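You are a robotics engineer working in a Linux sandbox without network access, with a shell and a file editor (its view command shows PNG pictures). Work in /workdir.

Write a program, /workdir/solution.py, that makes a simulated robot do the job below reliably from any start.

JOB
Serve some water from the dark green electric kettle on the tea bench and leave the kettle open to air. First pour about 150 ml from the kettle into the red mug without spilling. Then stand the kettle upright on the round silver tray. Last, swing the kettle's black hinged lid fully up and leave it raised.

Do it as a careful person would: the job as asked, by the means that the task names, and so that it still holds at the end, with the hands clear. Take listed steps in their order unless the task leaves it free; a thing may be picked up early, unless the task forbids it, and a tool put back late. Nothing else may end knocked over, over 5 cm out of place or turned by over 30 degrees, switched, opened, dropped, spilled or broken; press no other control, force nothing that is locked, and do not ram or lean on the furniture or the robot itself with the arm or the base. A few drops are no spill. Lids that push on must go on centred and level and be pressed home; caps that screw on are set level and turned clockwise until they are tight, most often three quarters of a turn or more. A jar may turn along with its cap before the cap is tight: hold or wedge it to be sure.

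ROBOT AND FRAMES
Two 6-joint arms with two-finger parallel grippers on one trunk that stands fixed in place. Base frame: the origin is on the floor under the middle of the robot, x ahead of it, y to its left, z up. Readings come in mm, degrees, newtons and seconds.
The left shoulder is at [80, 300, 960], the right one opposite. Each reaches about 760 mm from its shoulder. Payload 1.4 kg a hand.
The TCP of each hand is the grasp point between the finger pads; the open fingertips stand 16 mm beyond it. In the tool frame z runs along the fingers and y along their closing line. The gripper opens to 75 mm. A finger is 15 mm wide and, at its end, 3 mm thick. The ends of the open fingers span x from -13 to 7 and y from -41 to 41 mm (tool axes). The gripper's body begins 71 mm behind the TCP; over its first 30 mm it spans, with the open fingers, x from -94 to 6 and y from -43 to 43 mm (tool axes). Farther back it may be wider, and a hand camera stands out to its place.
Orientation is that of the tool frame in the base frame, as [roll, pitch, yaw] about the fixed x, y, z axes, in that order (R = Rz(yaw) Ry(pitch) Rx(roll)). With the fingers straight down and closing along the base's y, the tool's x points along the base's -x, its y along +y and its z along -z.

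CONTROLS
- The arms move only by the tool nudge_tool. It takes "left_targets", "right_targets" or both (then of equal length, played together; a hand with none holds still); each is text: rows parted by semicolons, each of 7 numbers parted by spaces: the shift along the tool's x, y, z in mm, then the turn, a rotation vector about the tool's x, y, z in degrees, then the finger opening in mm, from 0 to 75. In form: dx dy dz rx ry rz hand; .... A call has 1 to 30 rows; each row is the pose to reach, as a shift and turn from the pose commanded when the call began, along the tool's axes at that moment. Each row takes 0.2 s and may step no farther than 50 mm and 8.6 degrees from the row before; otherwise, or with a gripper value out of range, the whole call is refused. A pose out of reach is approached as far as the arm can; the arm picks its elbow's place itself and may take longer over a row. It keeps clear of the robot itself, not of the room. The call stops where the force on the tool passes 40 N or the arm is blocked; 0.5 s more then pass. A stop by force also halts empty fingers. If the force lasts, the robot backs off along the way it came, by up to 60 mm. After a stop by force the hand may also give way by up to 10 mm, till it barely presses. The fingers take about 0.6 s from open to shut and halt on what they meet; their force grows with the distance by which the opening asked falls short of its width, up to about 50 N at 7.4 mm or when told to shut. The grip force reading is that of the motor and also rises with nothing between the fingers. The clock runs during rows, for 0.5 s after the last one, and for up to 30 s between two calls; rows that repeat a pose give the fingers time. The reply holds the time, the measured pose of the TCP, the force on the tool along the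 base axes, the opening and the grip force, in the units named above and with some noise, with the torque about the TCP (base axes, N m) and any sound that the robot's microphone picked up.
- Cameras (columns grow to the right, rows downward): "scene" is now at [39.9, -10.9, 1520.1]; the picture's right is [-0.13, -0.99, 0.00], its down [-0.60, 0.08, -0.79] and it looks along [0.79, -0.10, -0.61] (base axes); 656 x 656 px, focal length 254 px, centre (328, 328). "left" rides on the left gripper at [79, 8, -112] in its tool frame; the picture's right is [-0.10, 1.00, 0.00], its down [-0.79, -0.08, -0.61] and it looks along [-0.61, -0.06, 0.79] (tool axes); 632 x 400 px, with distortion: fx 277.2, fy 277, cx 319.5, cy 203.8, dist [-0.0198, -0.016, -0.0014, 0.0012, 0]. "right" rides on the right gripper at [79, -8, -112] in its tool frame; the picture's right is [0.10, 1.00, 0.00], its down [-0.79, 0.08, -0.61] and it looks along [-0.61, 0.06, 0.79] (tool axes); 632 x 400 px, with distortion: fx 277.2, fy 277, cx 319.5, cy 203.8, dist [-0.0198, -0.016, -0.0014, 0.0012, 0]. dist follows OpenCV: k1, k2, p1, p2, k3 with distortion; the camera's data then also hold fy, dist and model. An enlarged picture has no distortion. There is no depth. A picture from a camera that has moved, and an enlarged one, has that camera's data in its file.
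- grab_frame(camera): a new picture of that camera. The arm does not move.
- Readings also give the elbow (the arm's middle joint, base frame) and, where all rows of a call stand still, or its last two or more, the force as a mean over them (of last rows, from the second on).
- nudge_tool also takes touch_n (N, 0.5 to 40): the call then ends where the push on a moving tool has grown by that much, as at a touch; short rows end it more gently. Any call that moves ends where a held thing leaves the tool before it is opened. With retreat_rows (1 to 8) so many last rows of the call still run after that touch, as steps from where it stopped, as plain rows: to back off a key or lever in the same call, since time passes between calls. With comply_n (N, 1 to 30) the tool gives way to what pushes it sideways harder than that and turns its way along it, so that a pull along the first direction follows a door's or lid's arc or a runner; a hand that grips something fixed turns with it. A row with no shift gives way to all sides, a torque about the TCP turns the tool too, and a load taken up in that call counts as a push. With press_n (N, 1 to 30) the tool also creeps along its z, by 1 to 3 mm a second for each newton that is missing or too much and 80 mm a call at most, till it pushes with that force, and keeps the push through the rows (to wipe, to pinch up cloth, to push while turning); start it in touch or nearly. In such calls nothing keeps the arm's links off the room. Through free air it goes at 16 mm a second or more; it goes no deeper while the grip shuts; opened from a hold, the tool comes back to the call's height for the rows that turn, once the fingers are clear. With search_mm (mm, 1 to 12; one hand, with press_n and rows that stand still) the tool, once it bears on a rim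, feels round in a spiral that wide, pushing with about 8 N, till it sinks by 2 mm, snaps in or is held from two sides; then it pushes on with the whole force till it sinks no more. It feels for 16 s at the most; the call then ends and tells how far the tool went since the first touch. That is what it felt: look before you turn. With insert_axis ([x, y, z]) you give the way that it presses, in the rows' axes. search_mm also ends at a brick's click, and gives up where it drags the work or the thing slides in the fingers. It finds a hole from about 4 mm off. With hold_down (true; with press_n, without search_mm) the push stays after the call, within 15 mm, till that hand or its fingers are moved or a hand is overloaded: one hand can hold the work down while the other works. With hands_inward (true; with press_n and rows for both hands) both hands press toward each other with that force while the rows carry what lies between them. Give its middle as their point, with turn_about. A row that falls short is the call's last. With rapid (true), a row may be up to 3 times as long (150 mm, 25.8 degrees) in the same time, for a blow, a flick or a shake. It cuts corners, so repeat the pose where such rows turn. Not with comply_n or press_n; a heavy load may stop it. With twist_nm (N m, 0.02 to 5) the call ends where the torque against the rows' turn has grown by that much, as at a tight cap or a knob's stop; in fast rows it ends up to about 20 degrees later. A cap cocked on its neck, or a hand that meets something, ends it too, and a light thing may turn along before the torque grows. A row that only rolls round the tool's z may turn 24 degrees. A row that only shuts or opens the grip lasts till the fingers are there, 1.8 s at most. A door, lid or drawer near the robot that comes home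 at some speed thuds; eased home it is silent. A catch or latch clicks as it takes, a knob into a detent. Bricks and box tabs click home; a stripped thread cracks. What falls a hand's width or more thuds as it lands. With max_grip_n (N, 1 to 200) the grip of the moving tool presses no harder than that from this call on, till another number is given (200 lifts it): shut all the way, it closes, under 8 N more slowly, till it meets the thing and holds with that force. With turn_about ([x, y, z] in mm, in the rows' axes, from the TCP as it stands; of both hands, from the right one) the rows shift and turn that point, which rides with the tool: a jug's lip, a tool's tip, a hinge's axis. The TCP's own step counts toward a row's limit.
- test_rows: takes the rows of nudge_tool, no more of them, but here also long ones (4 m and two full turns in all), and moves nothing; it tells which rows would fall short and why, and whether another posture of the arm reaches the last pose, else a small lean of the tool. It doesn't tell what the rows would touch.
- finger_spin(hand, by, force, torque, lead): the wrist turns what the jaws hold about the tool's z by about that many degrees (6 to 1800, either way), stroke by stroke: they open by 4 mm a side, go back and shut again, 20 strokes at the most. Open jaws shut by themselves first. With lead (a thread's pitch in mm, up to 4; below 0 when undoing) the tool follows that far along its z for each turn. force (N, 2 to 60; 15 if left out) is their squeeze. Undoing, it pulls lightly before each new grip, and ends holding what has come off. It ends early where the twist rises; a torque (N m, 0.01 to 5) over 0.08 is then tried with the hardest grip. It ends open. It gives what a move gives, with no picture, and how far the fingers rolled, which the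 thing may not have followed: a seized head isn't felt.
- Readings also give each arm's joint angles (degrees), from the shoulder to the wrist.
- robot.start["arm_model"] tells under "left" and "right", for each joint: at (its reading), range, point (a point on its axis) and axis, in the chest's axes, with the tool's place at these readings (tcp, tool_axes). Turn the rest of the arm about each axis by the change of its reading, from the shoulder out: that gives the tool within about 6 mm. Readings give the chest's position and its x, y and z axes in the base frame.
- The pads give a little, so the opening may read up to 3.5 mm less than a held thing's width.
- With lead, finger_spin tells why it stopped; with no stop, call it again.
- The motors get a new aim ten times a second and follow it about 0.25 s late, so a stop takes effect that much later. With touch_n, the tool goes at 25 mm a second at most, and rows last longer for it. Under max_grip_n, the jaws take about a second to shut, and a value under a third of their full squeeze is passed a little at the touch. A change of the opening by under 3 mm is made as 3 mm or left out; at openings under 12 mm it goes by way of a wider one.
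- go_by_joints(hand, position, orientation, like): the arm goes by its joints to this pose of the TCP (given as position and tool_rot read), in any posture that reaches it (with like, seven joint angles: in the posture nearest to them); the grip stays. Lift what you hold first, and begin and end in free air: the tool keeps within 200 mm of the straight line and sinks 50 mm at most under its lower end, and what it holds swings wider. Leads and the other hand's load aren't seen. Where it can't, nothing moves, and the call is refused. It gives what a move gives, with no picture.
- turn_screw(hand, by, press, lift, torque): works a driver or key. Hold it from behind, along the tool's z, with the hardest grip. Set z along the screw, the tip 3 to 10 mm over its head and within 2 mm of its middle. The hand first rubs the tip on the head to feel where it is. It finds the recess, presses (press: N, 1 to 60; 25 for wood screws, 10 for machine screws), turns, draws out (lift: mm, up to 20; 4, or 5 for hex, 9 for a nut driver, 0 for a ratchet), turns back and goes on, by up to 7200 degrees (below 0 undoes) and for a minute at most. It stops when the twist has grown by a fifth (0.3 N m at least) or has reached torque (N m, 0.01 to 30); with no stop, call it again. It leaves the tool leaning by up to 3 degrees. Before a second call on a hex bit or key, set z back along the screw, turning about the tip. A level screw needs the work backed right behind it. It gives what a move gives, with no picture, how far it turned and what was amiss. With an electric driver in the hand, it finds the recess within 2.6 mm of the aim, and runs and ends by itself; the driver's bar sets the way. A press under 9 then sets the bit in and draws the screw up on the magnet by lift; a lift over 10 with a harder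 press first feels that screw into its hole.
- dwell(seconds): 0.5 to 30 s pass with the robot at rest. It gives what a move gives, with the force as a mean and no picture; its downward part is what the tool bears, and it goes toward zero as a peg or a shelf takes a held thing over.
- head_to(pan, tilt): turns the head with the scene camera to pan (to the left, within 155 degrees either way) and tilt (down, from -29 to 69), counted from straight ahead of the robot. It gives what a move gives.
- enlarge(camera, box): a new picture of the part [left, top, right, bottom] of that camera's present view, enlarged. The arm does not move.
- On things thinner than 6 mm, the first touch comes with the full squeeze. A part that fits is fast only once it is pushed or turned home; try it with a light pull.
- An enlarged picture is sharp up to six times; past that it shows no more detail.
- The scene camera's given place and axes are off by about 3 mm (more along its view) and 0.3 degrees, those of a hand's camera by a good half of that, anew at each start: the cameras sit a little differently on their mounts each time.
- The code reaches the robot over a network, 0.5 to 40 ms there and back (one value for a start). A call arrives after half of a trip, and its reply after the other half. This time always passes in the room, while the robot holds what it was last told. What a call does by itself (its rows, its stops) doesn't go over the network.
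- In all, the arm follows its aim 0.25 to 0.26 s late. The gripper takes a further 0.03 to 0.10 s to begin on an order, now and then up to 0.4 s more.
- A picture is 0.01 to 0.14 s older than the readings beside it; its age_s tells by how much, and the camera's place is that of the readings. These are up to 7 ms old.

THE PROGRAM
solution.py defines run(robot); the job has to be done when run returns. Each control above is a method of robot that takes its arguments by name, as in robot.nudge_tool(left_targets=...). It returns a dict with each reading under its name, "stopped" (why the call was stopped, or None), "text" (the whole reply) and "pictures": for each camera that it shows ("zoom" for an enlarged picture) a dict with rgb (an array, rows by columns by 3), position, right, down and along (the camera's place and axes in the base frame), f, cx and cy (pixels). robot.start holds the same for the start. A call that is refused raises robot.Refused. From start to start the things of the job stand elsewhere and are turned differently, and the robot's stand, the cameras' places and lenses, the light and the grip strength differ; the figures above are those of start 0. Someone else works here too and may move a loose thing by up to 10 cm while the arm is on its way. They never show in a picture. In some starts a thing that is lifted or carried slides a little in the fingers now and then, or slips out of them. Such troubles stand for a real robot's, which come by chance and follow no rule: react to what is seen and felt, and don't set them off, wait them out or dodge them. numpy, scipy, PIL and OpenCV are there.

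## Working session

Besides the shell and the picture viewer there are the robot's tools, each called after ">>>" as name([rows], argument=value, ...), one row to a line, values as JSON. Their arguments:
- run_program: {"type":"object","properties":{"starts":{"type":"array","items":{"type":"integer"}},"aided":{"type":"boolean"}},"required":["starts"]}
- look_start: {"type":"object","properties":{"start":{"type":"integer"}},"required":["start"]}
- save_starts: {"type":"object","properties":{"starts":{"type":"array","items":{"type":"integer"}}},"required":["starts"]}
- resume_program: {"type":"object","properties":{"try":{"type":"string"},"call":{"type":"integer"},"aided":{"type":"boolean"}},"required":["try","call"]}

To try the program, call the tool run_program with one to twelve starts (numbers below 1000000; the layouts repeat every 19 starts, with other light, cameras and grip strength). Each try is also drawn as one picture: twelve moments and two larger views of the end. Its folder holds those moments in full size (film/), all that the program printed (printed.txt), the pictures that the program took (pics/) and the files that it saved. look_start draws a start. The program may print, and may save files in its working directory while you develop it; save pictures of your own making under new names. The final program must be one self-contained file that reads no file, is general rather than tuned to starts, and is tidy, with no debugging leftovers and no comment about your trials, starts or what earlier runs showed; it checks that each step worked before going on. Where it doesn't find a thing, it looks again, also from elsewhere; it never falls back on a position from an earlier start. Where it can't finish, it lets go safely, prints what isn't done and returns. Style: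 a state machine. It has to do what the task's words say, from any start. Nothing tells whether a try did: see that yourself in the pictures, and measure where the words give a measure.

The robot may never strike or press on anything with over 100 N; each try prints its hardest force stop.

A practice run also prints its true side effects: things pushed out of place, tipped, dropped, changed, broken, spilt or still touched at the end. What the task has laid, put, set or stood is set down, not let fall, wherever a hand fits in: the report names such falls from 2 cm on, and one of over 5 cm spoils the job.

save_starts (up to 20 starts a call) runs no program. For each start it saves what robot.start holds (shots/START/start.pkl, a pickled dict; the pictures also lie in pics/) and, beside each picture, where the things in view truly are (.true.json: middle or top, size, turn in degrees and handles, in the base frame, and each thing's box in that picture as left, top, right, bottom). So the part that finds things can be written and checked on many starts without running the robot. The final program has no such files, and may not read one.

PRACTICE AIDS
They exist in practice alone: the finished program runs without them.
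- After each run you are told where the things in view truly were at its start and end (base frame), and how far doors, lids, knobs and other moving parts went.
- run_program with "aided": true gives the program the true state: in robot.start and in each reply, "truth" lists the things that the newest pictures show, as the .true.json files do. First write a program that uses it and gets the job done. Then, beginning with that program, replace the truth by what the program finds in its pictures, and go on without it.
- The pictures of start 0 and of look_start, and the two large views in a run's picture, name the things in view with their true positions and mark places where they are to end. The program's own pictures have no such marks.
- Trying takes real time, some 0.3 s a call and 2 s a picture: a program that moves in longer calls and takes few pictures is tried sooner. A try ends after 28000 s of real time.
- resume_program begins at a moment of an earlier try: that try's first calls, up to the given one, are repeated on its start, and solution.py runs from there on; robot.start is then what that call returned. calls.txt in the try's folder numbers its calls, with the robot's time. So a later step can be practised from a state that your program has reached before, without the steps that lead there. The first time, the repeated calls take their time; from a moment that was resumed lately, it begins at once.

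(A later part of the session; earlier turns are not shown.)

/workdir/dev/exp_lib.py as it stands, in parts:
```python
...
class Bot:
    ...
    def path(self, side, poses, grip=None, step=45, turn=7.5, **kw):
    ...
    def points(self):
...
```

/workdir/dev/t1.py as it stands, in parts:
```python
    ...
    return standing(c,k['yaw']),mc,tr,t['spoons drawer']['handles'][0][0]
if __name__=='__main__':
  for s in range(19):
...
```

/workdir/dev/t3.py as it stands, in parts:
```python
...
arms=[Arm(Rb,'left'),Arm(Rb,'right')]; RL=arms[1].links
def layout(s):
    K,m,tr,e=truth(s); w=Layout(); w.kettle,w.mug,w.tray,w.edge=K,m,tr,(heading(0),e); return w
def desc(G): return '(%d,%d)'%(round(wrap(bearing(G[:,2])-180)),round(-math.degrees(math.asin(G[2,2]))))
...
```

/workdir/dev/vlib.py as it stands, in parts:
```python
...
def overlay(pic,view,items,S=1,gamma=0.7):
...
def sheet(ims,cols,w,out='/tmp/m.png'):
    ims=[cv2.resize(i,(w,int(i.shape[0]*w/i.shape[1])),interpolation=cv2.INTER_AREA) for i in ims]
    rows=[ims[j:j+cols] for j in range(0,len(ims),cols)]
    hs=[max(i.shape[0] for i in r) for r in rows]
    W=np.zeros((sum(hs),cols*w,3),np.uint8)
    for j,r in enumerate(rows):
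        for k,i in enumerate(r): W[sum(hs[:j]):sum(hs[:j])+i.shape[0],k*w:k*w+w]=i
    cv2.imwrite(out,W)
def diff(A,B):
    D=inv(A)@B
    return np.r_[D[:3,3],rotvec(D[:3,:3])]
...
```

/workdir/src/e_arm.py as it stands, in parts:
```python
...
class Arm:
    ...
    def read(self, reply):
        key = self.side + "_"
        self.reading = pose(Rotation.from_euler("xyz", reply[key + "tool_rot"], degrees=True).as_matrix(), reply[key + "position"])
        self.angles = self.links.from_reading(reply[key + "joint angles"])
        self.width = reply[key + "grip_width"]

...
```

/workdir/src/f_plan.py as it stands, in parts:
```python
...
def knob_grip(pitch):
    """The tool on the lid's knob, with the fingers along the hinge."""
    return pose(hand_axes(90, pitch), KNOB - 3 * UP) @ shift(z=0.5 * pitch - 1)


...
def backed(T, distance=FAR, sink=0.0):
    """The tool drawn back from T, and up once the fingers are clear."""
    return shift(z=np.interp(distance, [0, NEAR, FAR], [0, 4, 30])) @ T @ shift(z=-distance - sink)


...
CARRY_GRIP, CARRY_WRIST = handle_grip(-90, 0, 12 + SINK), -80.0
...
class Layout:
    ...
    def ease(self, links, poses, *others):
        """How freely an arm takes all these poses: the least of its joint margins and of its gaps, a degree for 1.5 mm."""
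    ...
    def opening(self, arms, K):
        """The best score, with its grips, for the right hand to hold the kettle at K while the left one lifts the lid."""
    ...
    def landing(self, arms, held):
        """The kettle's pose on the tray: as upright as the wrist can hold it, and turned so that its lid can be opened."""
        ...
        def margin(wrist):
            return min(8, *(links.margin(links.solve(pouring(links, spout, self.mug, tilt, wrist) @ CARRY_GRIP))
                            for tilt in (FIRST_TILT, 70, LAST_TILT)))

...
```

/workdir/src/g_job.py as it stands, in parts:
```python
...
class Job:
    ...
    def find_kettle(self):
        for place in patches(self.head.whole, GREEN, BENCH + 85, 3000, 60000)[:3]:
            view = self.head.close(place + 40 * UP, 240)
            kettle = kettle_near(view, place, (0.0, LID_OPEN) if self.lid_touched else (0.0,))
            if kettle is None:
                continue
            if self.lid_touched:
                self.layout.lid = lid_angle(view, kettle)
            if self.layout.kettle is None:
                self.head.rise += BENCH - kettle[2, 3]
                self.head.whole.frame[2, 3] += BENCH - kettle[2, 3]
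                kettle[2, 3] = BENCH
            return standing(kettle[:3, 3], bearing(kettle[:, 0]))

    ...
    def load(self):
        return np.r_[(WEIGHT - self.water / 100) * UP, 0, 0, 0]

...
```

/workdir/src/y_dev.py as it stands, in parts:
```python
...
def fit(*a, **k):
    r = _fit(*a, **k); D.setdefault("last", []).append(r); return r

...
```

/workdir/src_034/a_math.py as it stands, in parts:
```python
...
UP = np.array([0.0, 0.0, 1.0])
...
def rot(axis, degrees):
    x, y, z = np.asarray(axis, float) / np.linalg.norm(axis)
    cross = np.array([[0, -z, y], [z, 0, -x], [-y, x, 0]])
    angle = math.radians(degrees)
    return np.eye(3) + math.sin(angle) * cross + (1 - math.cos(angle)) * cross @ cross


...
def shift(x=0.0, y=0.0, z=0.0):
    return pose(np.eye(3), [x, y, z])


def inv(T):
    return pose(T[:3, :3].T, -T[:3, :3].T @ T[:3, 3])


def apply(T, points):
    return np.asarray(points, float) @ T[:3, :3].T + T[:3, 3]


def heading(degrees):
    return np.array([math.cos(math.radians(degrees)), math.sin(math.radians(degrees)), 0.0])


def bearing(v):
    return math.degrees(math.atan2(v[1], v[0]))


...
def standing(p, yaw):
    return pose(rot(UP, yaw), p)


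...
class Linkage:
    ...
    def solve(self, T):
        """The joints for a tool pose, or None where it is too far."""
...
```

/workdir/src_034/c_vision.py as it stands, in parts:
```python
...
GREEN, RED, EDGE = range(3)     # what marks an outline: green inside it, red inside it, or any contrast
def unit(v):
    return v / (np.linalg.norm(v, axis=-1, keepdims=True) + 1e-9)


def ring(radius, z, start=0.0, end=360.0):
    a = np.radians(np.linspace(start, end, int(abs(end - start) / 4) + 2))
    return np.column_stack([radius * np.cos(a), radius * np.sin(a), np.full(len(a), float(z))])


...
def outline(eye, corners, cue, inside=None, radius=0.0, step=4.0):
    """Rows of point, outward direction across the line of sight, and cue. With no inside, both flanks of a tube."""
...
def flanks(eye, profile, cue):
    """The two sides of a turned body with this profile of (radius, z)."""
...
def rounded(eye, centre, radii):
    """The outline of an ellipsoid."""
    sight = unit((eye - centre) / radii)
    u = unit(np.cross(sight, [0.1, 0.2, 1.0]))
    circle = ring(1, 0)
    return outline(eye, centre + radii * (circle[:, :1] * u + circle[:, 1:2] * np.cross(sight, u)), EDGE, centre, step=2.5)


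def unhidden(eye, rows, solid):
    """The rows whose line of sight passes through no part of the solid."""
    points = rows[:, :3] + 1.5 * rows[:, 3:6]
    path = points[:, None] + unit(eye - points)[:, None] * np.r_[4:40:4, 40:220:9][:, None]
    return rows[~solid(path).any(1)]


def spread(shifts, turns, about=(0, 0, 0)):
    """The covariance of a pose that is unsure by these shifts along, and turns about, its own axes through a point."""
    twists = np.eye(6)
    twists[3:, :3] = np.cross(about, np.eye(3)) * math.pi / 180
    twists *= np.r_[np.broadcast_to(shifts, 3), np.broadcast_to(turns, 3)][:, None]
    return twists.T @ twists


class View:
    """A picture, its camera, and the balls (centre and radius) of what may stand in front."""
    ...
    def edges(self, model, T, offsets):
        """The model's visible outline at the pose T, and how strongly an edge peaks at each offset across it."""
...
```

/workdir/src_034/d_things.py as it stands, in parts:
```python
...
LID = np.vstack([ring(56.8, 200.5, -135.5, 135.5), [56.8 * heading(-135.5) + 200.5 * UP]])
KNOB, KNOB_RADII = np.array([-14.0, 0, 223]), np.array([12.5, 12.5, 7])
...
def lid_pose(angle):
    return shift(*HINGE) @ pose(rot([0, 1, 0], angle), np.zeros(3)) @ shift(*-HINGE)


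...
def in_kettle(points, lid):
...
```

View /tmp/m.png

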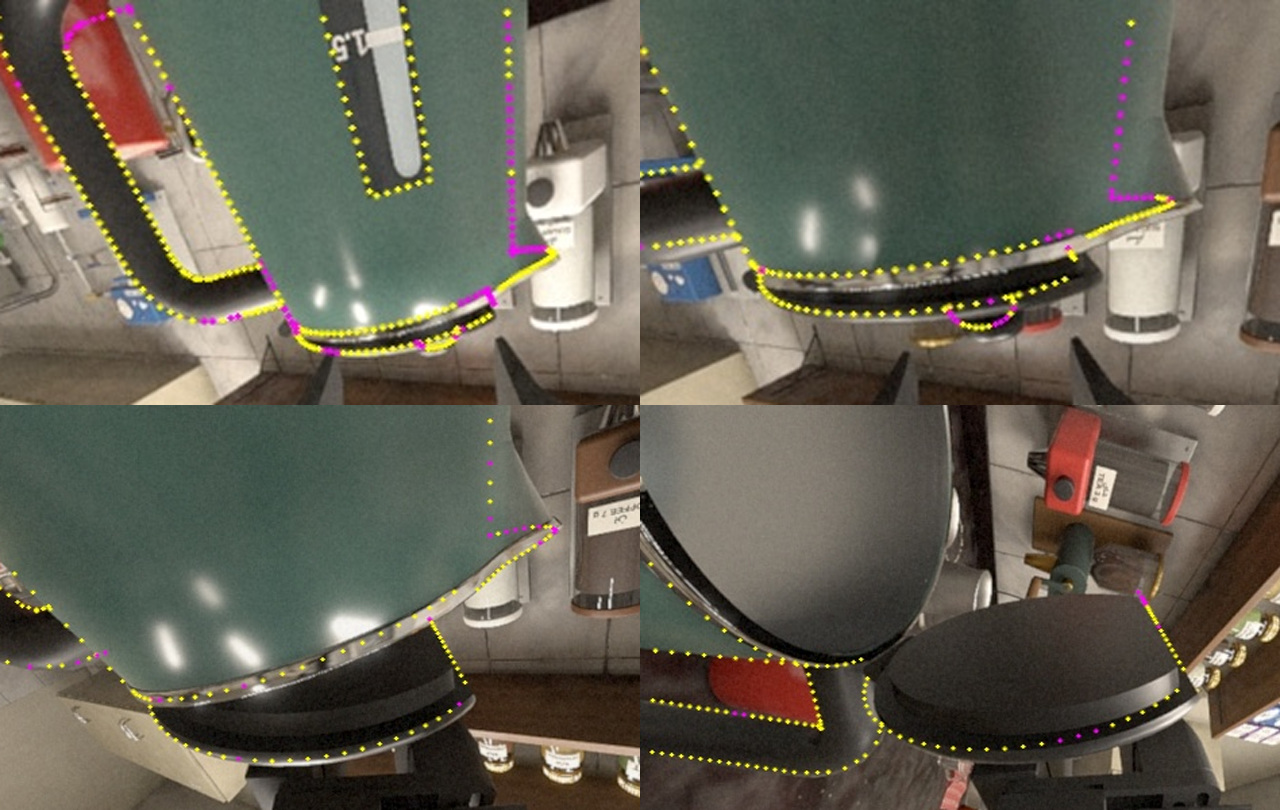

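```bash
cd /workdir; cat >> dev/vlib.py <<'E'
def dumped(run,pred=lambda d:True):
    out=[]
    for d in pickle.load(open('/workdir/runs/%s/dump.pkl'%run,'rb')):
        if not pred(d): continue
        F=d['frame']; pic=dict(rgb=cv2.imdecode(d['png'],1),right=F[:3,0],down=F[:3,1],along=F[:3,2],position=F[:3,3],f=d['f'],cx=d['centre'][0],cy=d['centre'][1])
        out.append((d,pic,View(pic,d['balls'])))
    return out
E
cat > dev/v20.py <<'E'
exec(open('/workdir/dev/vlib.py').read())
ims=[]
for d,pic,v in dumped('037_start4',lambda d:d['call'] in(246,250)):
    m=partial(kettle_model,lid=2.9)
    res=[]
    for dy in (0,-6,-12,-18):
        for dx in (0,-5):
            T,a,n=fit([v],m,d['T']@shift(dx,dy,0),spread(15,4,KNOB),(8.,3.,3.)); res.append((a-0.35*n,T)); print(d['call'],dx,dy,a,n,diff(d['T'],T))
    T=max(res,key=lambda r:r[0])[1]
    im=overlay(pic,v,[(m,T)],2.5); ims.append(im[:500,300:1200])
sheet(ims,1,1100)
E
python3 dev/v20.py
```

```text
246 0 0 211 297 [ 1.1  5.6  1.1  0.8  0.2 -0.5]
246 -5 0 209 296 [ 1.1  5.3  1.1  0.7  0.2 -0.5]
246 0 -6 209 295 [ 1.1  5.2  1.1  0.7  0.2 -0.5]
246 -5 -6 209 296 [ 1.1  5.6  1.2  0.7  0.2 -0.6]
246 0 -12 212 295 [ 1.   4.9  1.1  0.7  0.2 -0.5]
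246 -5 -12 215 295 [ 0.9  4.4  1.   0.6  0.2 -0.4]
246 0 -18 146 285 [ 2.  -7.3 -0.9 -1.1 -0.2 -0.8]
246 -5 -18 192 281 [-2.1 -8.4 -2.7  1.5 -0.7  2.5]
250 0 0 136 184 [ 0.9  3.7  1.  -0.7  0.6 -1.1]
250 -5 0 144 173 [-8.7 -7.5 -1.2  1.2  0.9  1. ]
250 0 -6 138 179 [-0.1 -0.7 -0.2 -0.3 -0.  -0.2]
250 -5 -6 147 173 [-8.8 -7.6 -1.2  1.1  0.9  1. ]
250 0 -12 145 173 [-8.7 -7.5 -1.2  1.2  0.9  1. ]
250 -5 -12 147 180 [-5.6 -1.2  0.9  3.3 -0.1  0.9]
250 0 -18 111 169 [-10.  -13.9  -3.1   1.4   1.7   0.5]
250 -5 -18 143 173 [ -6.5 -12.6  -2.8   0.2  -0.2   1.9]
```

View /tmp/m.png

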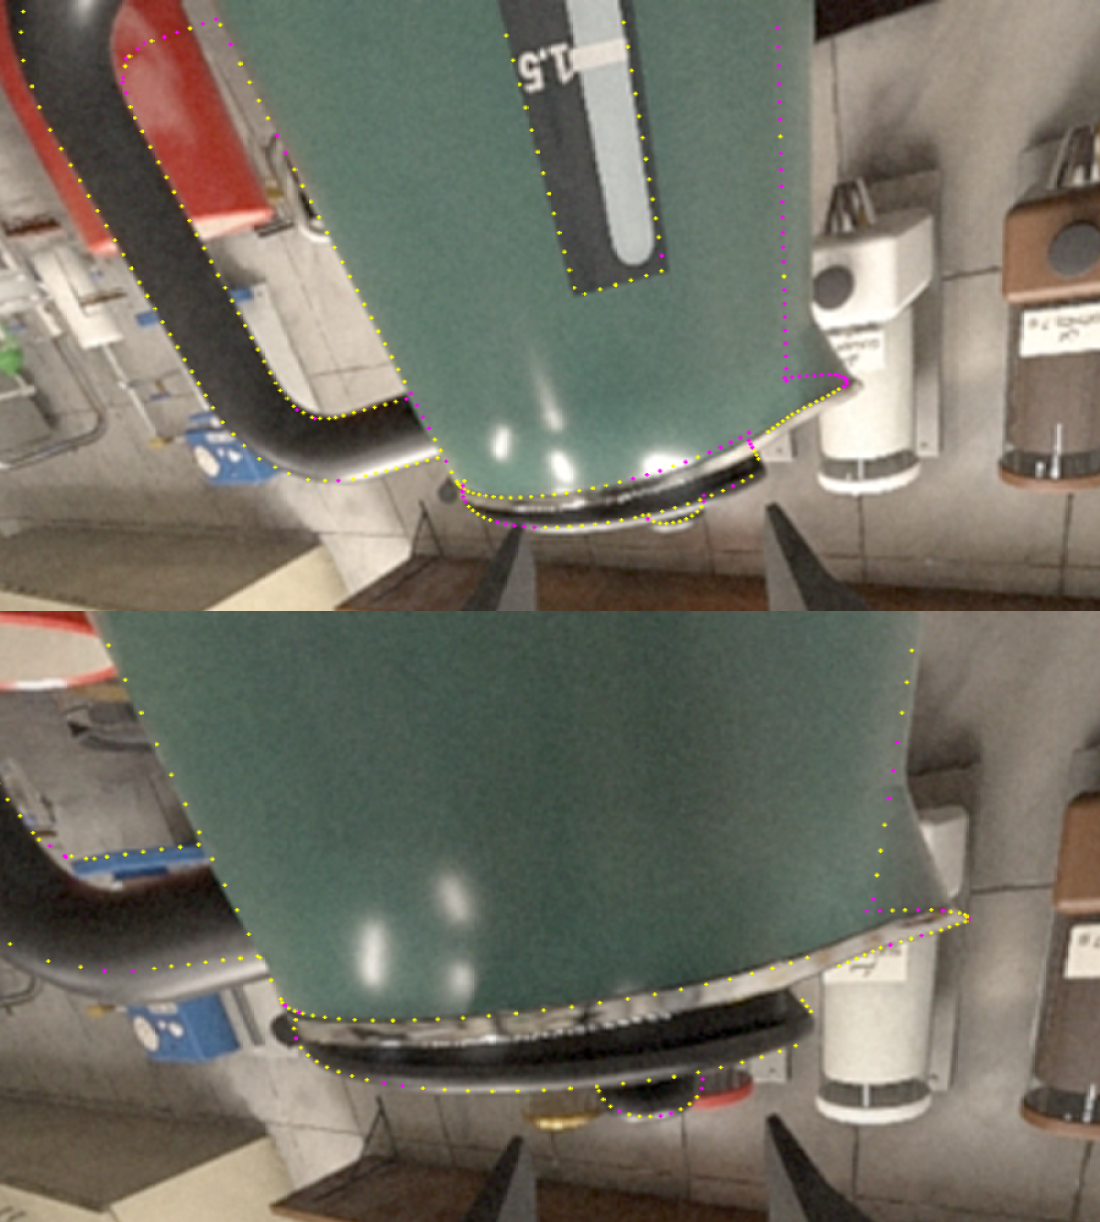

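```bash
cd /workdir; python3 - <<'E'
import json
for s in (0,3,4,9,12,18):
    t={x['name']:x for x in json.load(open(f'shots/{s}/pics/000_scene.true.json'))['things']}
    print(s,[(k,t[k].get('size')) for k in ('kettle','kettle lid','mug','serving tray') if k in t])
E
for s in 3 4 9 12 18; do echo $s $(grep "fingers 0.0" runs/036_start$s/log.txt | sed -E 's/.*fingers 0.0 (.).* w ([0-9.]+).*/\1\2/' ); done; ls dev
```

```text
0 [('kettle', [219.0, 156.0, 196.0]), ('kettle lid', None), ('mug', [117.0, 78.0, 98.0]), ('serving tray', [230.0, 230.0, 20.0])]
3 [('kettle', [219.0, 156.0, 196.0]), ('kettle lid', None), ('mug', [117.0, 78.0, 98.0]), ('serving tray', [230.0, 230.0, 20.0])]
4 [('kettle', [219.0, 156.0, 196.0]), ('kettle lid', None), ('mug', [117.0, 78.0, 98.0]), ('serving tray', [230.0, 230.0, 20.0])]
9 [('kettle', [219.0, 156.0, 196.0]), ('kettle lid', None), ('mug', [117.0, 78.0, 98.0]), ('serving tray', [230.0, 230.0, 20.0])]
12 [('kettle', [219.0, 156.0, 196.0]), ('kettle lid', None), ('mug', [117.0, 78.0, 98.0]), ('serving tray', [230.0, 230.0, 20.0])]
18 [('kettle', [219.0, 156.0, 196.0]), ('kettle lid', None), ('mug', [117.0, 78.0, 98.0]), ('serving tray', [230.0, 230.0, 20.0])]
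3 l24.1 r22.5 r20.2 l22.4 l22.1 l21.8 l22.4 l22.5 l22.1 l21.6
4 l22.9 r22.5 r21.8 r20.5 r20.0 l21.2 l20.3 l21.8 l21.4 l21.8 l21.6 l21.6 l21.6 l21.6 l21.8 l21.8
9 l24.0 r22.2 l22.9 r22.0 l22.1 l22.4 l22.5 l22.5 l22.6 l22.4 l22.6 l22.3 r21.8 r20.8 r19.5 r19.9
12 l23.8 r21.4 r20.4 l22.8 r20.4 l22.8
18 l22.6 r22.3 r20.5 r20.1 l22.0 l22.3 l22.0 l22.0 l22.0 l22.6
ana.py
base.py
bundle.py
bundle2.py
bundle3.py
c1.py
c2.py
c3.py
e1.py
e10.py
e11.py
e12.py
e13.py
e2.py
e3.py
e4.py
e5.py
e6.py
e7.py
e8.py
e8lib.py
e9.py
e9b.py
ed.py
embed.py
exp_lib.py
g1.py
g2.py
g3.py
g4.py
hold1.py
lay.py
old_arm.py
old_math.py
ov0.py
ov1.py
plan1.py
plan2.py
r1.py
t1.py
t10.py
t11.py
t12.py
t13.py
t2.py
t3.py
t4.py
t5.py
t6.py
t7.py
t8.py
t9.py
v20.py
vlib.py
```

```bash
cd /workdir; cat > dev/bundle4.py <<'E'
exec(open('/workdir/dev/vlib.py').read())
from scipy.spatial import cKDTree
P0=dict(r0=77.5,z0=16.5,r1=69.2,r2=60.,z2=194.,hx_top=0.,hx_bot=0.,hz_top=0.,hz_bot=0.,hr=11.,hc_top=0.,hc_bot=0.,ga1=-113.,ga2=-93.,gz1=32.5,gz2=144.5,gr=0.,
        lr=56.8,lz=200.5,lt=3.,la=135.5,kx=-14.,kz=223.,kr=12.5,kh=7.,tip=81.5,lipz=197.,lipw=0.,swr=0.,swz=28.,swa=-59.,sz=173.,sr=79.)
names=list(P0); H0=HANDLE.copy(); TH=0.
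def install(p):
    global BODY,HANDLE,GAUGE,LID,KNOB,KNOB_RADII,LIP,SWITCH,PP
    PP=p
    BODY=np.array([[p['r0'],p['z0']],[p['r1'],105],[p['r2'],p['z2']]])
    HANDLE=H0.copy(); HANDLE[1:5,0]+=p['hx_top']; HANDLE[5:9,0]+=p['hx_bot']; HANDLE[:5,2]+=p['hz_top']; HANDLE[5:,2]+=p['hz_bot']
    HANDLE[2:4]+=p['hc_top']*np.array([.7,0,.7]); HANDLE[6:8]+=p['hc_bot']*np.array([.7,0,-.7])
    GAUGE=np.array([(r+p['gr'])*heading(a)+z*UP for r,a,z in [(76,p['ga1'],p['gz1']),(65,p['ga1'],p['gz2']),(65,p['ga2'],p['gz2']),(76,p['ga2'],p['gz1']),(76,p['ga1'],p['gz1'])]])
    a=np.radians(np.r_[np.linspace(-p['la'],p['la'],69),-p['la']]); LID=np.column_stack([p['lr']*np.cos(a),p['lr']*np.sin(a),np.full(len(a),p['lz'])])
    KNOB=np.array([p['kx'],0,p['kz']]); KNOB_RADII=np.array([p['kr'],p['kr'],p['kh']]); t=p['tip']; w=p['lipw']
    LIP=[r*heading(a)+p['lipz']*UP for r,a in [(60.5,140),(63.3+w/2,156),(t-8+w,168),(t-1.5,174),(t,180),(t-1.5,186),(t-8+w,192),(63.3+w/2,204),(60.5,220)]]
    SWITCH=(np.array([[100,-10,0],[123,-10,0],[123,10,0],[100,10,0]])+[p['swr'],0,p['swz']])@rot(UP,p['swa']).T
def in_body(points):
    z=points[...,2]; top=np.where(points[...,0]>-42,199,192)
    return (np.hypot(points[...,0],points[...,1])<np.interp(z,BODY[:,1],BODY[:,0])-1.5)&(z>0)&(z<top)
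def parts(eye,lid):
    T=lid_pose(lid); e=apply(inv(T),eye)
    mv=lambda rows: np.column_stack([apply(T,rows[:,:3]),rows[:,3:6]@T[:3,:3].T,rows[:,6]])
    fl=flanks(eye,BODY,GREEN); fl=fl[~((fl[:,2]>PP['sz']-2)&(fl[:,0]<-50))]
    lip=outline(eye,LIP,EDGE,197*UP,step=3)
    if eye[2]<200: lip=lip[lip[:,1]*eye[1]>0]
    out=[fl,outline(eye,ring(*BODY[0]),GREEN,1e4*UP),outline(eye,ring(*BODY[2],-135,135),GREEN,-1e4*UP),
      mv(outline(e,LID,EDGE,200*UP,PP['lt'])),mv(rounded(e,KNOB,KNOB_RADII)),outline(eye,HANDLE,EDGE,radius=PP['hr']),
      outline(eye,GAUGE,EDGE,GAUGE[:4].mean(0)),outline(eye,SWITCH,EDGE,SWITCH.mean(0),2),lip]
    if abs(unit(eye-[-70,0,185])[1])>0.8: out.append(outline(eye,[[-np.interp(PP['sz'],BODY[:,1],BODY[:,0]),0,PP['sz']],[-PP['sr'],0,193]],GREEN,185*UP,step=3))
    else: out.append(np.zeros((0,7)))
    return out
def model(eye,lid=0.): return unhidden(eye,np.vstack(parts(eye,lid)),lambda p:in_kettle(p,lid))
PN='flank foot top lid knob handle gauge switch lip spout'.split()
def load():
    V=[]
    for run in sorted(glob.glob('/workdir/runs/03[567]_*')):
        run=os.path.basename(run); cnt={}
        lids={int(l.split()[0]):l.split()[-1] for l in open('/workdir/runs/%s/log.txt'%run) if ' lid ' in l}
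        def pred(d):
            if d['name']!='kettle' or d['found']<0.6*d['total'] or d['total']<100: return False
            k=(d['who'],d['lid']>1,d['lid']>50); cnt[k]=cnt.get(k,0)+1
            return cnt[k]%9==1 and cnt[k]<30 if d['who']=='pour' else cnt[k]<={'grasp':10,'swing':20}.get(d['who'],2)
        for d,pic,v in dumped(run,pred):
            lid=d['lid']
            if 0<lid<10 or d['who']=='swing' or (d['who']=='kettle_near'):
                c=[k for k in lids if k<=d['call'] and lids[k]!='None']; lid=abs(float(lids[max(c)])) if c else 2.9
            V.append(dict(run=run,call=d['call'],who=d['who'],lid=lid,T=d['T'],K=d['K'],v=v,pic=pic))
    return V
if __name__=='__main__':
    V=load(); print(len(V)); p=dict(P0)
    for it in range(5):
        install(p); n=len(names); A=np.zeros((n,n)); b=np.zeros(n); res={k:[] for k in PN}; tot=[0,0]
        for e in V:
            v=e['v']; m=partial(model,lid=e['lid'])
            gs=[e['T']]
            if it in(0,2) and e['who'] in('grasp','swing'):
                dv=unit(v.frame[:3,3]-apply(e['T'],150*UP)); gs+=[shift(*(s*dv))@e['T']@standing(np.zeros(3),y) for s in(8,16) for y in(-4,4)]
            e['T'],a,t=max([fit([v],m,g,spread(12,3,150*UP),(8.,3.)) for g in gs],key=lambda r:r[1]-.35*r[2]); tot[0]+=a; tot[1]+=t; e['q']=a/t
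            T=e['T']; eye=apply(inv(T),v.frame[:3,3]); off=np.linspace(-4,4,33)
            rows,peaks=v.edges(m,T,off); W=peaks*np.exp(-.5*(off/(2.,1.5,1.5,1.,1.)[it])**2); w=W.sum(1); r=(W@off)/(w+1e-9); w=w/(w+.2)
            base=parts(eye,e['lid']); lab=np.concatenate([np.full(len(x),i) for i,x in enumerate(base)]); allr=np.vstack(base)
            idx=cKDTree(allr[:,:6]).query(rows[:,:6])[1]; lab=lab[idx]
            for i,k in enumerate(PN): res[k]+=list(zip(r[lab==i],w[lab==i]))
            Jp=np.zeros((len(rows),n))
            for j,k in enumerate(names):
                q=dict(p); q[k]+=.3; install(q); new=parts(eye,e['lid'])
                for i in set(lab):
                    if len(new[i])==len(base[i]):
                        dlt=((new[i]-base[i])[:,:3]*base[i][:,3:6]).sum(1)/.3; Jp[lab==i,j]=np.clip(dlt[idx[lab==i]-sum(map(len,base[:i]))],-1.6,1.6)
            install(p)
            J=np.column_stack([rows[:,3:6],np.cross(rows[:,:3],rows[:,3:6])*math.pi/180])
            w=w*(1 if e['who'] in('grasp','swing') else .4)
            N=J.T@(J*w[:,None])+np.linalg.inv(spread(30,10))
            X=np.linalg.solve(N,(J*w[:,None]).T@np.column_stack([Jp,r]))
            A+=Jp.T@(Jp*w[:,None])-(Jp*w[:,None]).T@J@X[:,:-1]; b+=Jp.T@(w*r)-(Jp*w[:,None]).T@J@X[:,-1]
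        pri=np.array([{'r0':1e5,'kx':1e4,'lipz':1e5,'z0':300}.get(k,3.) for k in names]); tgt=dict(P0,r0=77.7,kx=-14.5,lipz=196.5)
        d=np.linalg.solve(A+np.diag(pri),1.5*b+pri*np.array([tgt[k]-p[k] for k in names]))
        p={k:p[k]+x for k,x in zip(names,d)}
        print(it,tot,'%.3f'%(tot[0]/tot[1]),' '.join('%s %.2f/%.2f'%(k,np.average([x for x,_ in res[k]],weights=[w for _,w in res[k]]),np.mean([w for _,w in res[k]])) for k in PN)); print({k:round(float(x),1) for k,x in p.items()},flush=True)
    pickle.dump((p,[(e['run'],e['call'],e['who'],e['lid'],e['T'],e['q']) for e in V]),open('/tmp/b4.pkl','wb'))
E
time python3 dev/bundle4.py
```

```text
166
0 [34604, 41647] 0.831 flank 0.10/0.79 foot 0.02/0.78 top 0.37/0.81 lid -0.10/0.79 knob -0.26/0.76 handle -0.01/0.79 gauge -0.14/0.81 switch 0.29/0.75 lip -0.29/0.81 spout 0.34/0.66
{'r0': 77.7, 'z0': 16.5, 'r1': 69.5, 'r2': 59.8, 'z2': 194.8, 'hx_top': 0.0, 'hx_bot': 1.1, 'hz_top': 1.0, 'hz_bot': -1.1, 'hr': 11.0, 'hc_top': -0.6, 'hc_bot': -0.7, 'ga1': -113.0, 'ga2': -93.3, 'gz1': 32.5, 'gz2': 144.7, 'gr': 0.5, 'lr': 56.8, 'lz': 200.2, 'lt': 2.9, 'la': 136.0, 'kx': -14.5, 'kz': 222.9, 'kr': 11.9, 'kh': 6.6, 'tip': 81.2, 'lipz': 196.5, 'lipw': -0.5, 'swr': 0.8, 'swz': 26.9, 'swa': -60.0, 'sz': 171.4, 'sr': 79.7}
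1 [34652, 41415] 0.837 flank 0.04/0.77 foot 0.05/0.77 top 0.19/0.78 lid -0.06/0.76 knob -0.07/0.73 handle 0.01/0.78 gauge -0.09/0.79 switch 0.09/0.74 lip -0.15/0.79 spout 0.37/0.61
{'r0': 77.7, 'z0': 16.7, 'r1': 69.4, 'r2': 59.6, 'z2': 195.1, 'hx_top': -0.2, 'hx_bot': 1.1, 'hz_top': 1.5, 'hz_bot': -1.6, 'hr': 11.0, 'hc_top': -0.9, 'hc_bot': -1.3, 'ga1': -112.3, 'ga2': -93.0, 'gz1': 34.3, 'gz2': 144.5, 'gr': 0.0, 'lr': 56.8, 'lz': 200.1, 'lt': 2.9, 'la': 136.0, 'kx': -14.5, 'kz': 222.9, 'kr': 11.7, 'kh': 6.5, 'tip': 81.0, 'lipz': 196.5, 'lipw': -0.7, 'swr': 0.4, 'swz': 26.5, 'swa': -60.0, 'sz': 170.4, 'sr': 80.4}
2 [35247, 41453] 0.850 flank 0.00/0.77 foot 0.02/0.77 top 0.16/0.78 lid -0.07/0.76 knob -0.03/0.74 handle -0.02/0.78 gauge -0.00/0.79 switch 0.11/0.75 lip -0.15/0.79 spout 0.26/0.65
{'r0': 77.7, 'z0': 16.7, 'r1': 69.4, 'r2': 59.4, 'z2': 195.4, 'hx_top': -0.3, 'hx_bot': 1.2, 'hz_top': 2.0, 'hz_bot': -2.4, 'hr': 10.9, 'hc_top': -1.0, 'hc_bot': -1.9, 'ga1': -111.7, 'ga2': -92.8, 'gz1': 35.2, 'gz2': 144.9, 'gr': 0.6, 'lr': 56.8, 'lz': 200.0, 'lt': 2.9, 'la': 136.1, 'kx': -14.5, 'kz': 223.0, 'kr': 11.6, 'kh': 6.4, 'tip': 80.8, 'lipz': 196.5, 'lipw': -0.9, 'swr': -0.0, 'swz': 26.2, 'swa': -59.8, 'sz': 169.1, 'sr': 80.5}
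3 [34608, 40641] 0.852 flank 0.04/0.73 foot -0.00/0.74 top -0.01/0.73 lid -0.05/0.70 knob 0.05/0.66 handle 0.02/0.74 gauge 0.01/0.75 switch 0.06/0.70 lip -0.05/0.74 spout 0.11/0.57
{'r0': 77.7, 'z0': 16.6, 'r1': 69.5, 'r2': 59.5, 'z2': 195.5, 'hx_top': -0.4, 'hx_bot': 1.2, 'hz_top': 2.3, 'hz_bot': -2.5, 'hr': 11.0, 'hc_top': -1.1, 'hc_bot': -1.9, 'ga1': -111.5, 'ga2': -92.7, 'gz1': 35.2, 'gz2': 145.2, 'gr': 0.7, 'lr': 56.8, 'lz': 200.1, 'lt': 2.8, 'la': 136.0, 'kx': -14.5, 'kz': 223.0, 'kr': 11.6, 'kh': 6.6, 'tip': 80.9, 'lipz': 196.5, 'lipw': -0.8, 'swr': 0.0, 'swz': 26.2, 'swa': -59.0, 'sz': 168.7, 'sr': 80.4}
4 [34429, 40517] 0.850 flank 0.04/0.73 foot 0.02/0.74 top -0.01/0.73 lid -0.04/0.70 knob 0.03/0.66 handle 0.01/0.74 gauge -0.01/0.76 switch -0.00/0.65 lip -0.07/0.74 spout 0.08/0.59
{'r0': 77.7, 'z0': 16.6, 'r1': 69.5, 'r2': 59.6, 'z2': 195.6, 'hx_top': -0.4, 'hx_bot': 1.3, 'hz_top': 2.6, 'hz_bot': -2.5, 'hr': 11.0, 'hc_top': -1.1, 'hc_bot': -1.9, 'ga1': -111.5, 'ga2': -92.7, 'gz1': 35.2, 'gz2': 145.5, 'gr': 0.8, 'lr': 56.8, 'lz': 200.2, 'lt': 2.8, 'la': 136.1, 'kx': -14.5, 'kz': 223.0, 'kr': 11.5, 'kh': 6.7, 'tip': 80.9, 'lipz': 196.5, 'lipw': -0.8, 'swr': 0.0, 'swz': 26.3, 'swa': -59.6, 'sz': 168.5, 'sr': 80.2}
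real	1m12.899s
user	1m48.967s
sys	0m1.330s
```

```bash
cd /workdir; cat > dev/v21.py <<'E'
__name__='x'
exec(open('/workdir/dev/bundle4.py').read())
p,L=pickle.load(open('/tmp/b4.pkl','rb')); install(p)
print(HANDLE[:,[0,2]].round(1).tolist())
print(sorted((round(q,2),r[4:],c,w) for r,c,w,l,T,q in L)[:14])
ims=[]
for run,call in (('037_start4',246),('037_start4',250),('036_start4',249),('036_start9',465)):
    d,pic,v=dumped(run,lambda d:d['call']==call and d['name']=='kettle')[0]
    e=[x for x in L if x[:2]==(run,call)]
    if not e: continue
    e=e[0]; print(call,e[5],diff(d['T'],e[4]))
    ims.append(overlay(pic,v,[(partial(model,lid=e[3]),e[4])],2)[:420,150:1000])
sheet(ims,2,680)
E
python3 dev/v21.py
```

```text
[[64.0, 180.6], [99.6, 180.6], [109.9, 176.8], [118.4, 168.3], [122.6, 157.6], [127.0, 67.5], [123.0, 57.8], [115.0, 49.8], [105.3, 45.5], [78.0, 45.5]]
[(0.66, 'start4', 63, 'grasp'), (0.67, 'start4', 11, 'grasp'), (0.69, 'start4', 37, 'grasp'), (0.7, 'start7', 12, 'grasp'), (0.7, 'start9', 10, 'grasp'), (0.71, 'start4', 205, 'grasp'), (0.71, 'start4', 288, 'swing'), (0.72, 'start4', 201, 'grasp'), (0.73, 'start4', 249, 'grasp'), (0.74, 'start4', 42, 'grasp'), (0.74, 'start9', 55, 'grasp'), (0.75, 'start18', 10, 'grasp'), (0.75, 'start7', 88, 'pour'), (0.76, 'start18', 32, 'grasp')]
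246 0.7985074626865671 [-2.3  0.5 -0.8  0.8  0.9  0.3]
250 0.84472049689441 [-4.5 -8.1 -2.9 -0.   0.2  1.2]
249 0.7320261437908496 [ 1.2 -0.3 -0.5 -2.9  0.7 -2.1]
```

View /tmp/m.png

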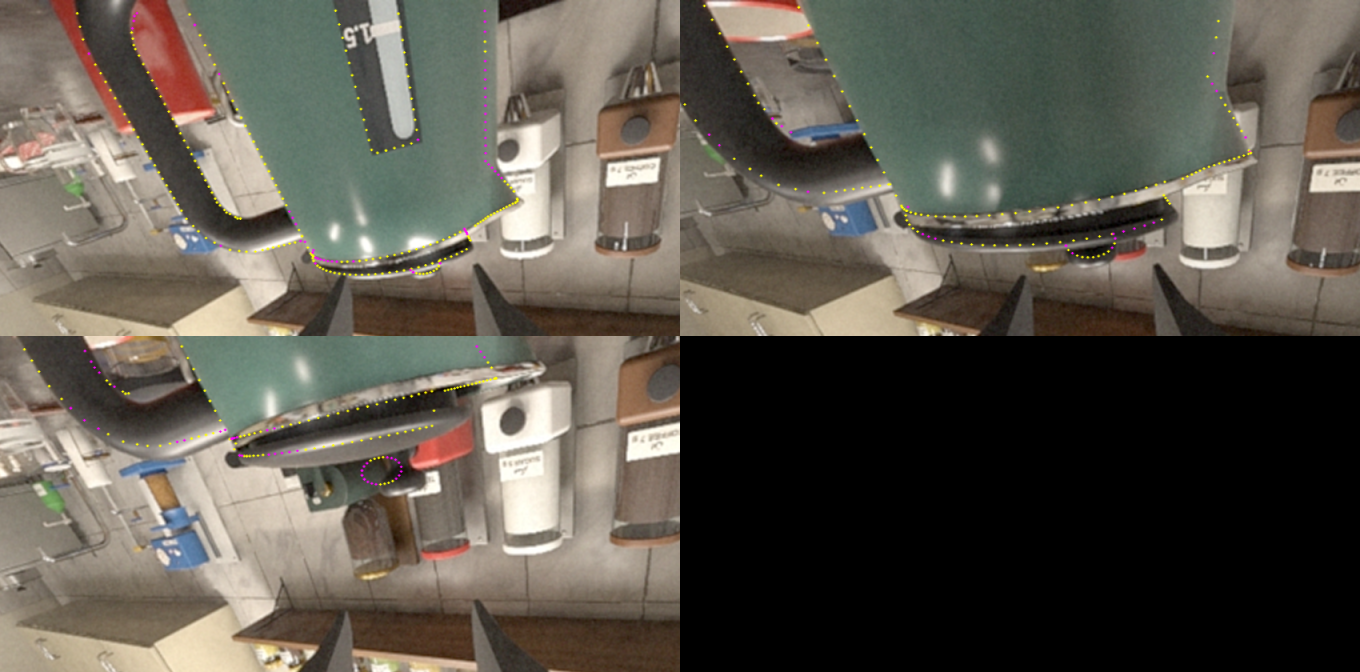

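```bash
cd /workdir; cat > dev/v22.py <<'E'
__name__='x'
exec(open('/workdir/dev/bundle4.py').read())
p,L=pickle.load(open('/tmp/b4.pkl','rb')); install(p)
V=load(); off=np.linspace(-12,12,49); acc={}
for e,l in zip(V,L):
    T=l[4]; v=e['v']
    m=lambda eye: unhidden(eye,flanks(eye,BODY,GREEN),lambda q:in_kettle(q,0))
    try: rows,peaks=v.edges(m,T,off)
    except Exception: continue
    if len(rows)==0: continue
    az=np.degrees(np.arctan2(rows[:,1],rows[:,0]))%360
    for a,z,pk in zip(az,rows[:,2],peaks):
        if 90<z<165: acc.setdefault(int(round(a/15))*15%360,[]).append(pk)
for a in sorted(acc):
    s=np.mean(acc[a],0); s2=np.convolve(s,[1,2,3,2,1],'same')
    print(a,len(acc[a]),'peak %.1f'%off[s2.argmax()],' '.join('%2d'%(100*s[i:i+4].sum()) for i in range(0,48,4)))
E
python3 dev/v22.py; python3 - <<'E'
import sys; sys.argv=['x']
exec(open('/workdir/dev/vlib.py').read())
d,pic,v=dumped('037_start4',lambda d:d['call']==246)[0]
im=cv2.resize(pic['rgb'][:200,100:420,::-1],None,fx=4,fy=4,interpolation=cv2.INTER_CUBIC); cv2.imwrite('/tmp/m.png',im); print(pic['rgb'].shape,d['f'],d['centre'],apply(inv(d['T']),d['frame'][:3,3]))
E
```

```text
0 18 peak -0.5  0  0  0  0  0 80  9  1  0  1  0  0
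15 400 peak -5.5  6 12 14 24 18  9  5  0  0  0  0  0
30 444 peak -0.5  4  7  7  5  9 32 17  0  0  0  0  0
45 50 peak -0.5  0  0  1  0  0 39 31  0  0  0  0  0
60 24 peak -0.5  0  0  2  2  0 27 15  0  0  0  0  0
75 38 peak -1.5  0  3  6  0  4 59  1  0  0  0  0  0
90 42 peak -0.5  2  3  4  8  1 55 19  2  0  0  0  0
105 148 peak -0.5  2  3  4  4 10 59 12  0  2  0  0  0
120 62 peak -1.5  0  4  2  3 14 56  4  0  0  0  0  0
135 33 peak -1.0  1  4  3  1  0 84  1  1  3  0  0  0
150 19 peak -0.5  0  0  0  0  0 94  0  0  0  0  0  0
180 15 peak -7.0 11  5 30 15  7 30 17  0  0  0  0  0
195 288 peak 0.0  3  4  5  7  7 14 32 12  6  0  0  0
210 388 peak -0.5  2  5  4  7  4 42 31  0  0  0  0  0
225 283 peak -0.5  2  4  7  8 11 28 10  0  0  0  0  0
240 638 peak -6.0 15 15 11 30  3  4  1  0  0  0  0  0
255 171 peak -4.5  2  4  4 21 20 15  0  0  0  0  0  0
270 95 peak -4.0  2  4 10 10 33 12  0  0  0  0  0  0
285 76 peak -0.5  1  0  0  1 37 36  7  0  0  0  0  0
300 46 peak 0.0  0  0  0  0  0 22 45  0  0  0  0  0
315 70 peak -0.5  0  2  4  7  9 29 12  0  0  0  0  0
330 263 peak -0.5  1  5  6  4  1 60 12  0  1  1  0  1
345 32 peak -1.0  0  2  3  0 13 56 16  0  0  0  0  0
(396, 632, 3) 224.7 [328.2 200.4] [ -19.8 -243.5  128.8]
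```

View /tmp/m.png

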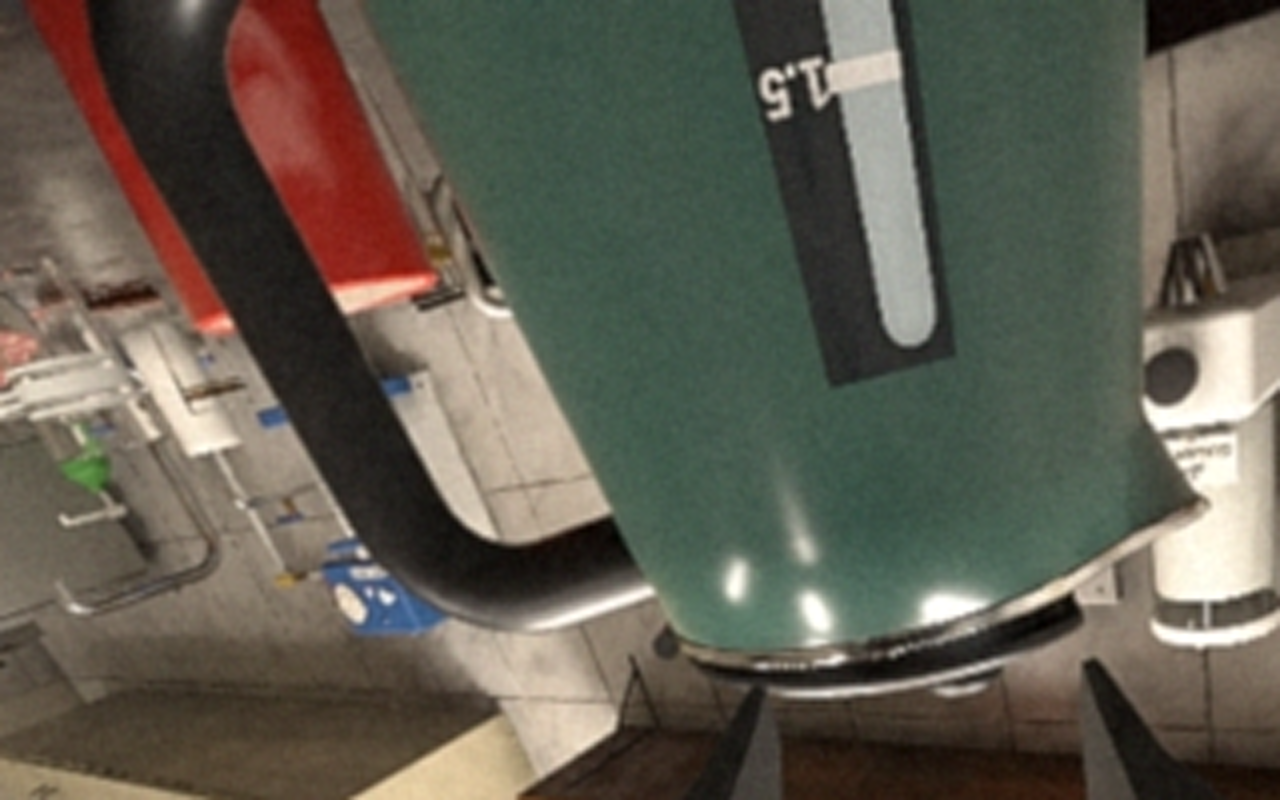

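```bash
cd /workdir; ./lg 036_start9 "== (turn|take|carry|recover)" 130 | sed 's/trueK //' | head -20; cat > dev/t14.py <<'E'
__name__='x'
exec(open('/workdir/dev/t3.py').read())
H=inv(CARRY_GRIP); LL=arms[0].links
for s in (12,7,10,3,18,0,9,14):
    w=layout(s); K=w.landing(arms,H); y=bearing(K[:,0]); o='%d yaw %d tray %s:'%(s,y,w.tray[:2])
    for pitch in (16,8,0,-5):
        kn=knob_grip(pitch); P=[K@lid_pose(a)@kn for a in (0,30,60,88)]
        o+=' p%d %s %d %d |'%(pitch,[round(LL.margin(LL.solve(T))) for T in P+[backed(P[-1])]],w.ease(LL,P[:1]+[backed(P[0])]),w.ease(LL,[shift(z=-50)@P[0]@shift(z=-125)]))
    sc,h,k=w.opening(arms,K); print(o,'score %d'%sc,desc(h),LL.solve(K@k).round(),LL.solve(K@lid_pose(88)@k).round())
E
python3 dev/t14.py
```

```text
 7 8.7 == turn [443.6 221.1 920. ] yaw 92 lean 0.1 lid -0.0
 28 38.3 == turn [441.2 217.2 920. ] yaw 144 lean 0.1 lid -0.0
 51 74.0 == turn [432.7 213.8 920. ] yaw -161 lean 0.0 lid -0.0
 74 109.2 == turn [438.8 179.9 920. ] yaw -84 lean 0.2 lid -0.0
 99 141.9 == turn [442.7 185. 920. ] yaw -91 lean 0.0 lid -0.0
 126 177.3 == turn [436.7 186.2 920. ] yaw -88 lean 0.0 lid -0.0
 152 211.2 == turn [438.6 185.2 920. ] yaw -86 lean 0.1 lid -0.0
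 178 245.4 == turn [439.5 184.6 920. ] yaw -86 lean 0.0 lid -0.0
 204 279.7 == turn [433.7 186.6 920.1] yaw -86 lean 0.1 lid -0.0
 233 316.3 == turn [436.6 186.4 920.1] yaw -85 lean 0.1 lid -0.0
 258 349.8 == turn [437.7 188.1 920. ] yaw -85 lean 0.1 lid -0.0
 284 384.0 == turn [440. 188. 920.] yaw -86 lean 0.0 lid -0.0
 312 420.0 == turn [434.2 191.6 920.1] yaw -86 lean 0.1 lid -0.0
 331 448.4 == take [435.6 192.8 920. ] yaw -89 lean 0.1 lid -0.0
 351 479.4 == carry [470.9 22.4 1050.9] yaw -121 lean 15.1 lid -0.0
 469 657.1 == recover [457.4 -22.2 927. ] yaw -106 lean 2.2 lid -0.0
 502 699.7 == recover [465.2 -15.5 927.9] yaw -106 lean 3.1 lid -0.0
12 yaw -135 tray [ 610. -148.]: p16 [-99, -99, -99, -99, 29] -99 44 | p8 [-99, -99, -99, -99, 30] -99 62 | p0 [11, -2, -2, 11, 30] 11 45 | p-5 [24, 16, 13, 17, 30] 23 30 | score 23 (-75,12) [-36.  48.  49. -12.  -9.  -1.] [-49.  47.  43.  -0.  -1.  88.]
7 yaw -130 tray [650. -60.]: p16 [-99, -99, -99, 3, 30] -99 49 | p8 [-99, -99, -1, 19, 30] -99 66 | p0 [24, 18, 20, 28, 30] 23 45 | p-5 [33, 28, 27, 30, 30] 26 30 | score 24 (-75,12) [-27.  45.  50.  -4. -13.  -0.] [-42.  41.  54.  -5.   2.  88.]
10 yaw -130 tray [ 600. -110.]: p16 [-99, -99, -99, -99, 30] -99 56 | p8 [14, -1, 2, 16, 30] 13 69 | p0 [33, 26, 24, 27, 30] 24 45 | p-5 [41, 35, 31, 30, 30] 26 30 | score 24 (-75,12) [-35.  39.  59.  -8.  -5.  -0.] [-50.  41.  53.  -5.  10.  88.]
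3 yaw -119 tray [611.  -8.]: p16 [22, 10, 15, 29, 30] 21 69 | p8 [40, 33, 33, 30, 30] 40 65 | p0 [53, 47, 44, 30, 30] 53 45 | p-5 [59, 53, 49, 30, 30] 53 30 | score 26 (-75,12) [-27.  30.  66.   2.  -3.   0.] [-46.  34.  64.  -8.  24.  88.]
18 yaw -119 tray [597. -14.]: p16 [27, 17, 19, 30, 30] 27 71 | p8 [44, 37, 36, 30, 30] 44 63 | p0 [56, 50, 47, 30, 30] 56 45 | p-5 [61, 56, 52, 30, 30] 53 30 | score 26 (-75,12) [-29.  28.  70.   0.  -1.   0.] [-48.  33.  67.  -9.  26.  88.]
0 yaw -125 tray [ 531. -153.]: p16 [3, -99, -99, -99, 19] 3 62 | p8 [30, 13, -5, 0, 30] 30 69 | p0 [45, 34, 24, 21, 30] 45 45 | p-5 [52, 42, 33, 28, 30] 51 30 | score 24 (-75,12) [-45.  32.  71. -13.  10.   0.] [-60.  45.  47.  -2.  25.  88.]
9 yaw -105 tray [438. -21.]: p16 [57, 41, 28, 21, 11] 48 43 | p8 [54, 44, 35, 29, 19] 44 39 | p0 [53, 47, 42, 30, 28] 42 36 | p-5 [52, 50, 47, 30, 30] 41 29 | score 26 (-75,12) [-49.   2. 102.  -4.  34.  -5.] [-66.  26.  78. -13.  59.  88.]
14 yaw -110 tray [422. -88.]: p16 [55, 34, 20, 21, 12] 47 43 | p8 [53, 43, 34, 30, 20] 43 39 | p0 [51, 47, 42, 30, 29] 41 36 | p-5 [51, 50, 47, 30, 30] 41 30 | score 22 (-75,12) [-56.  10.  93.  -3.  35.  -6.] [-70.  36.  62.  -7.  58.  88.]
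```

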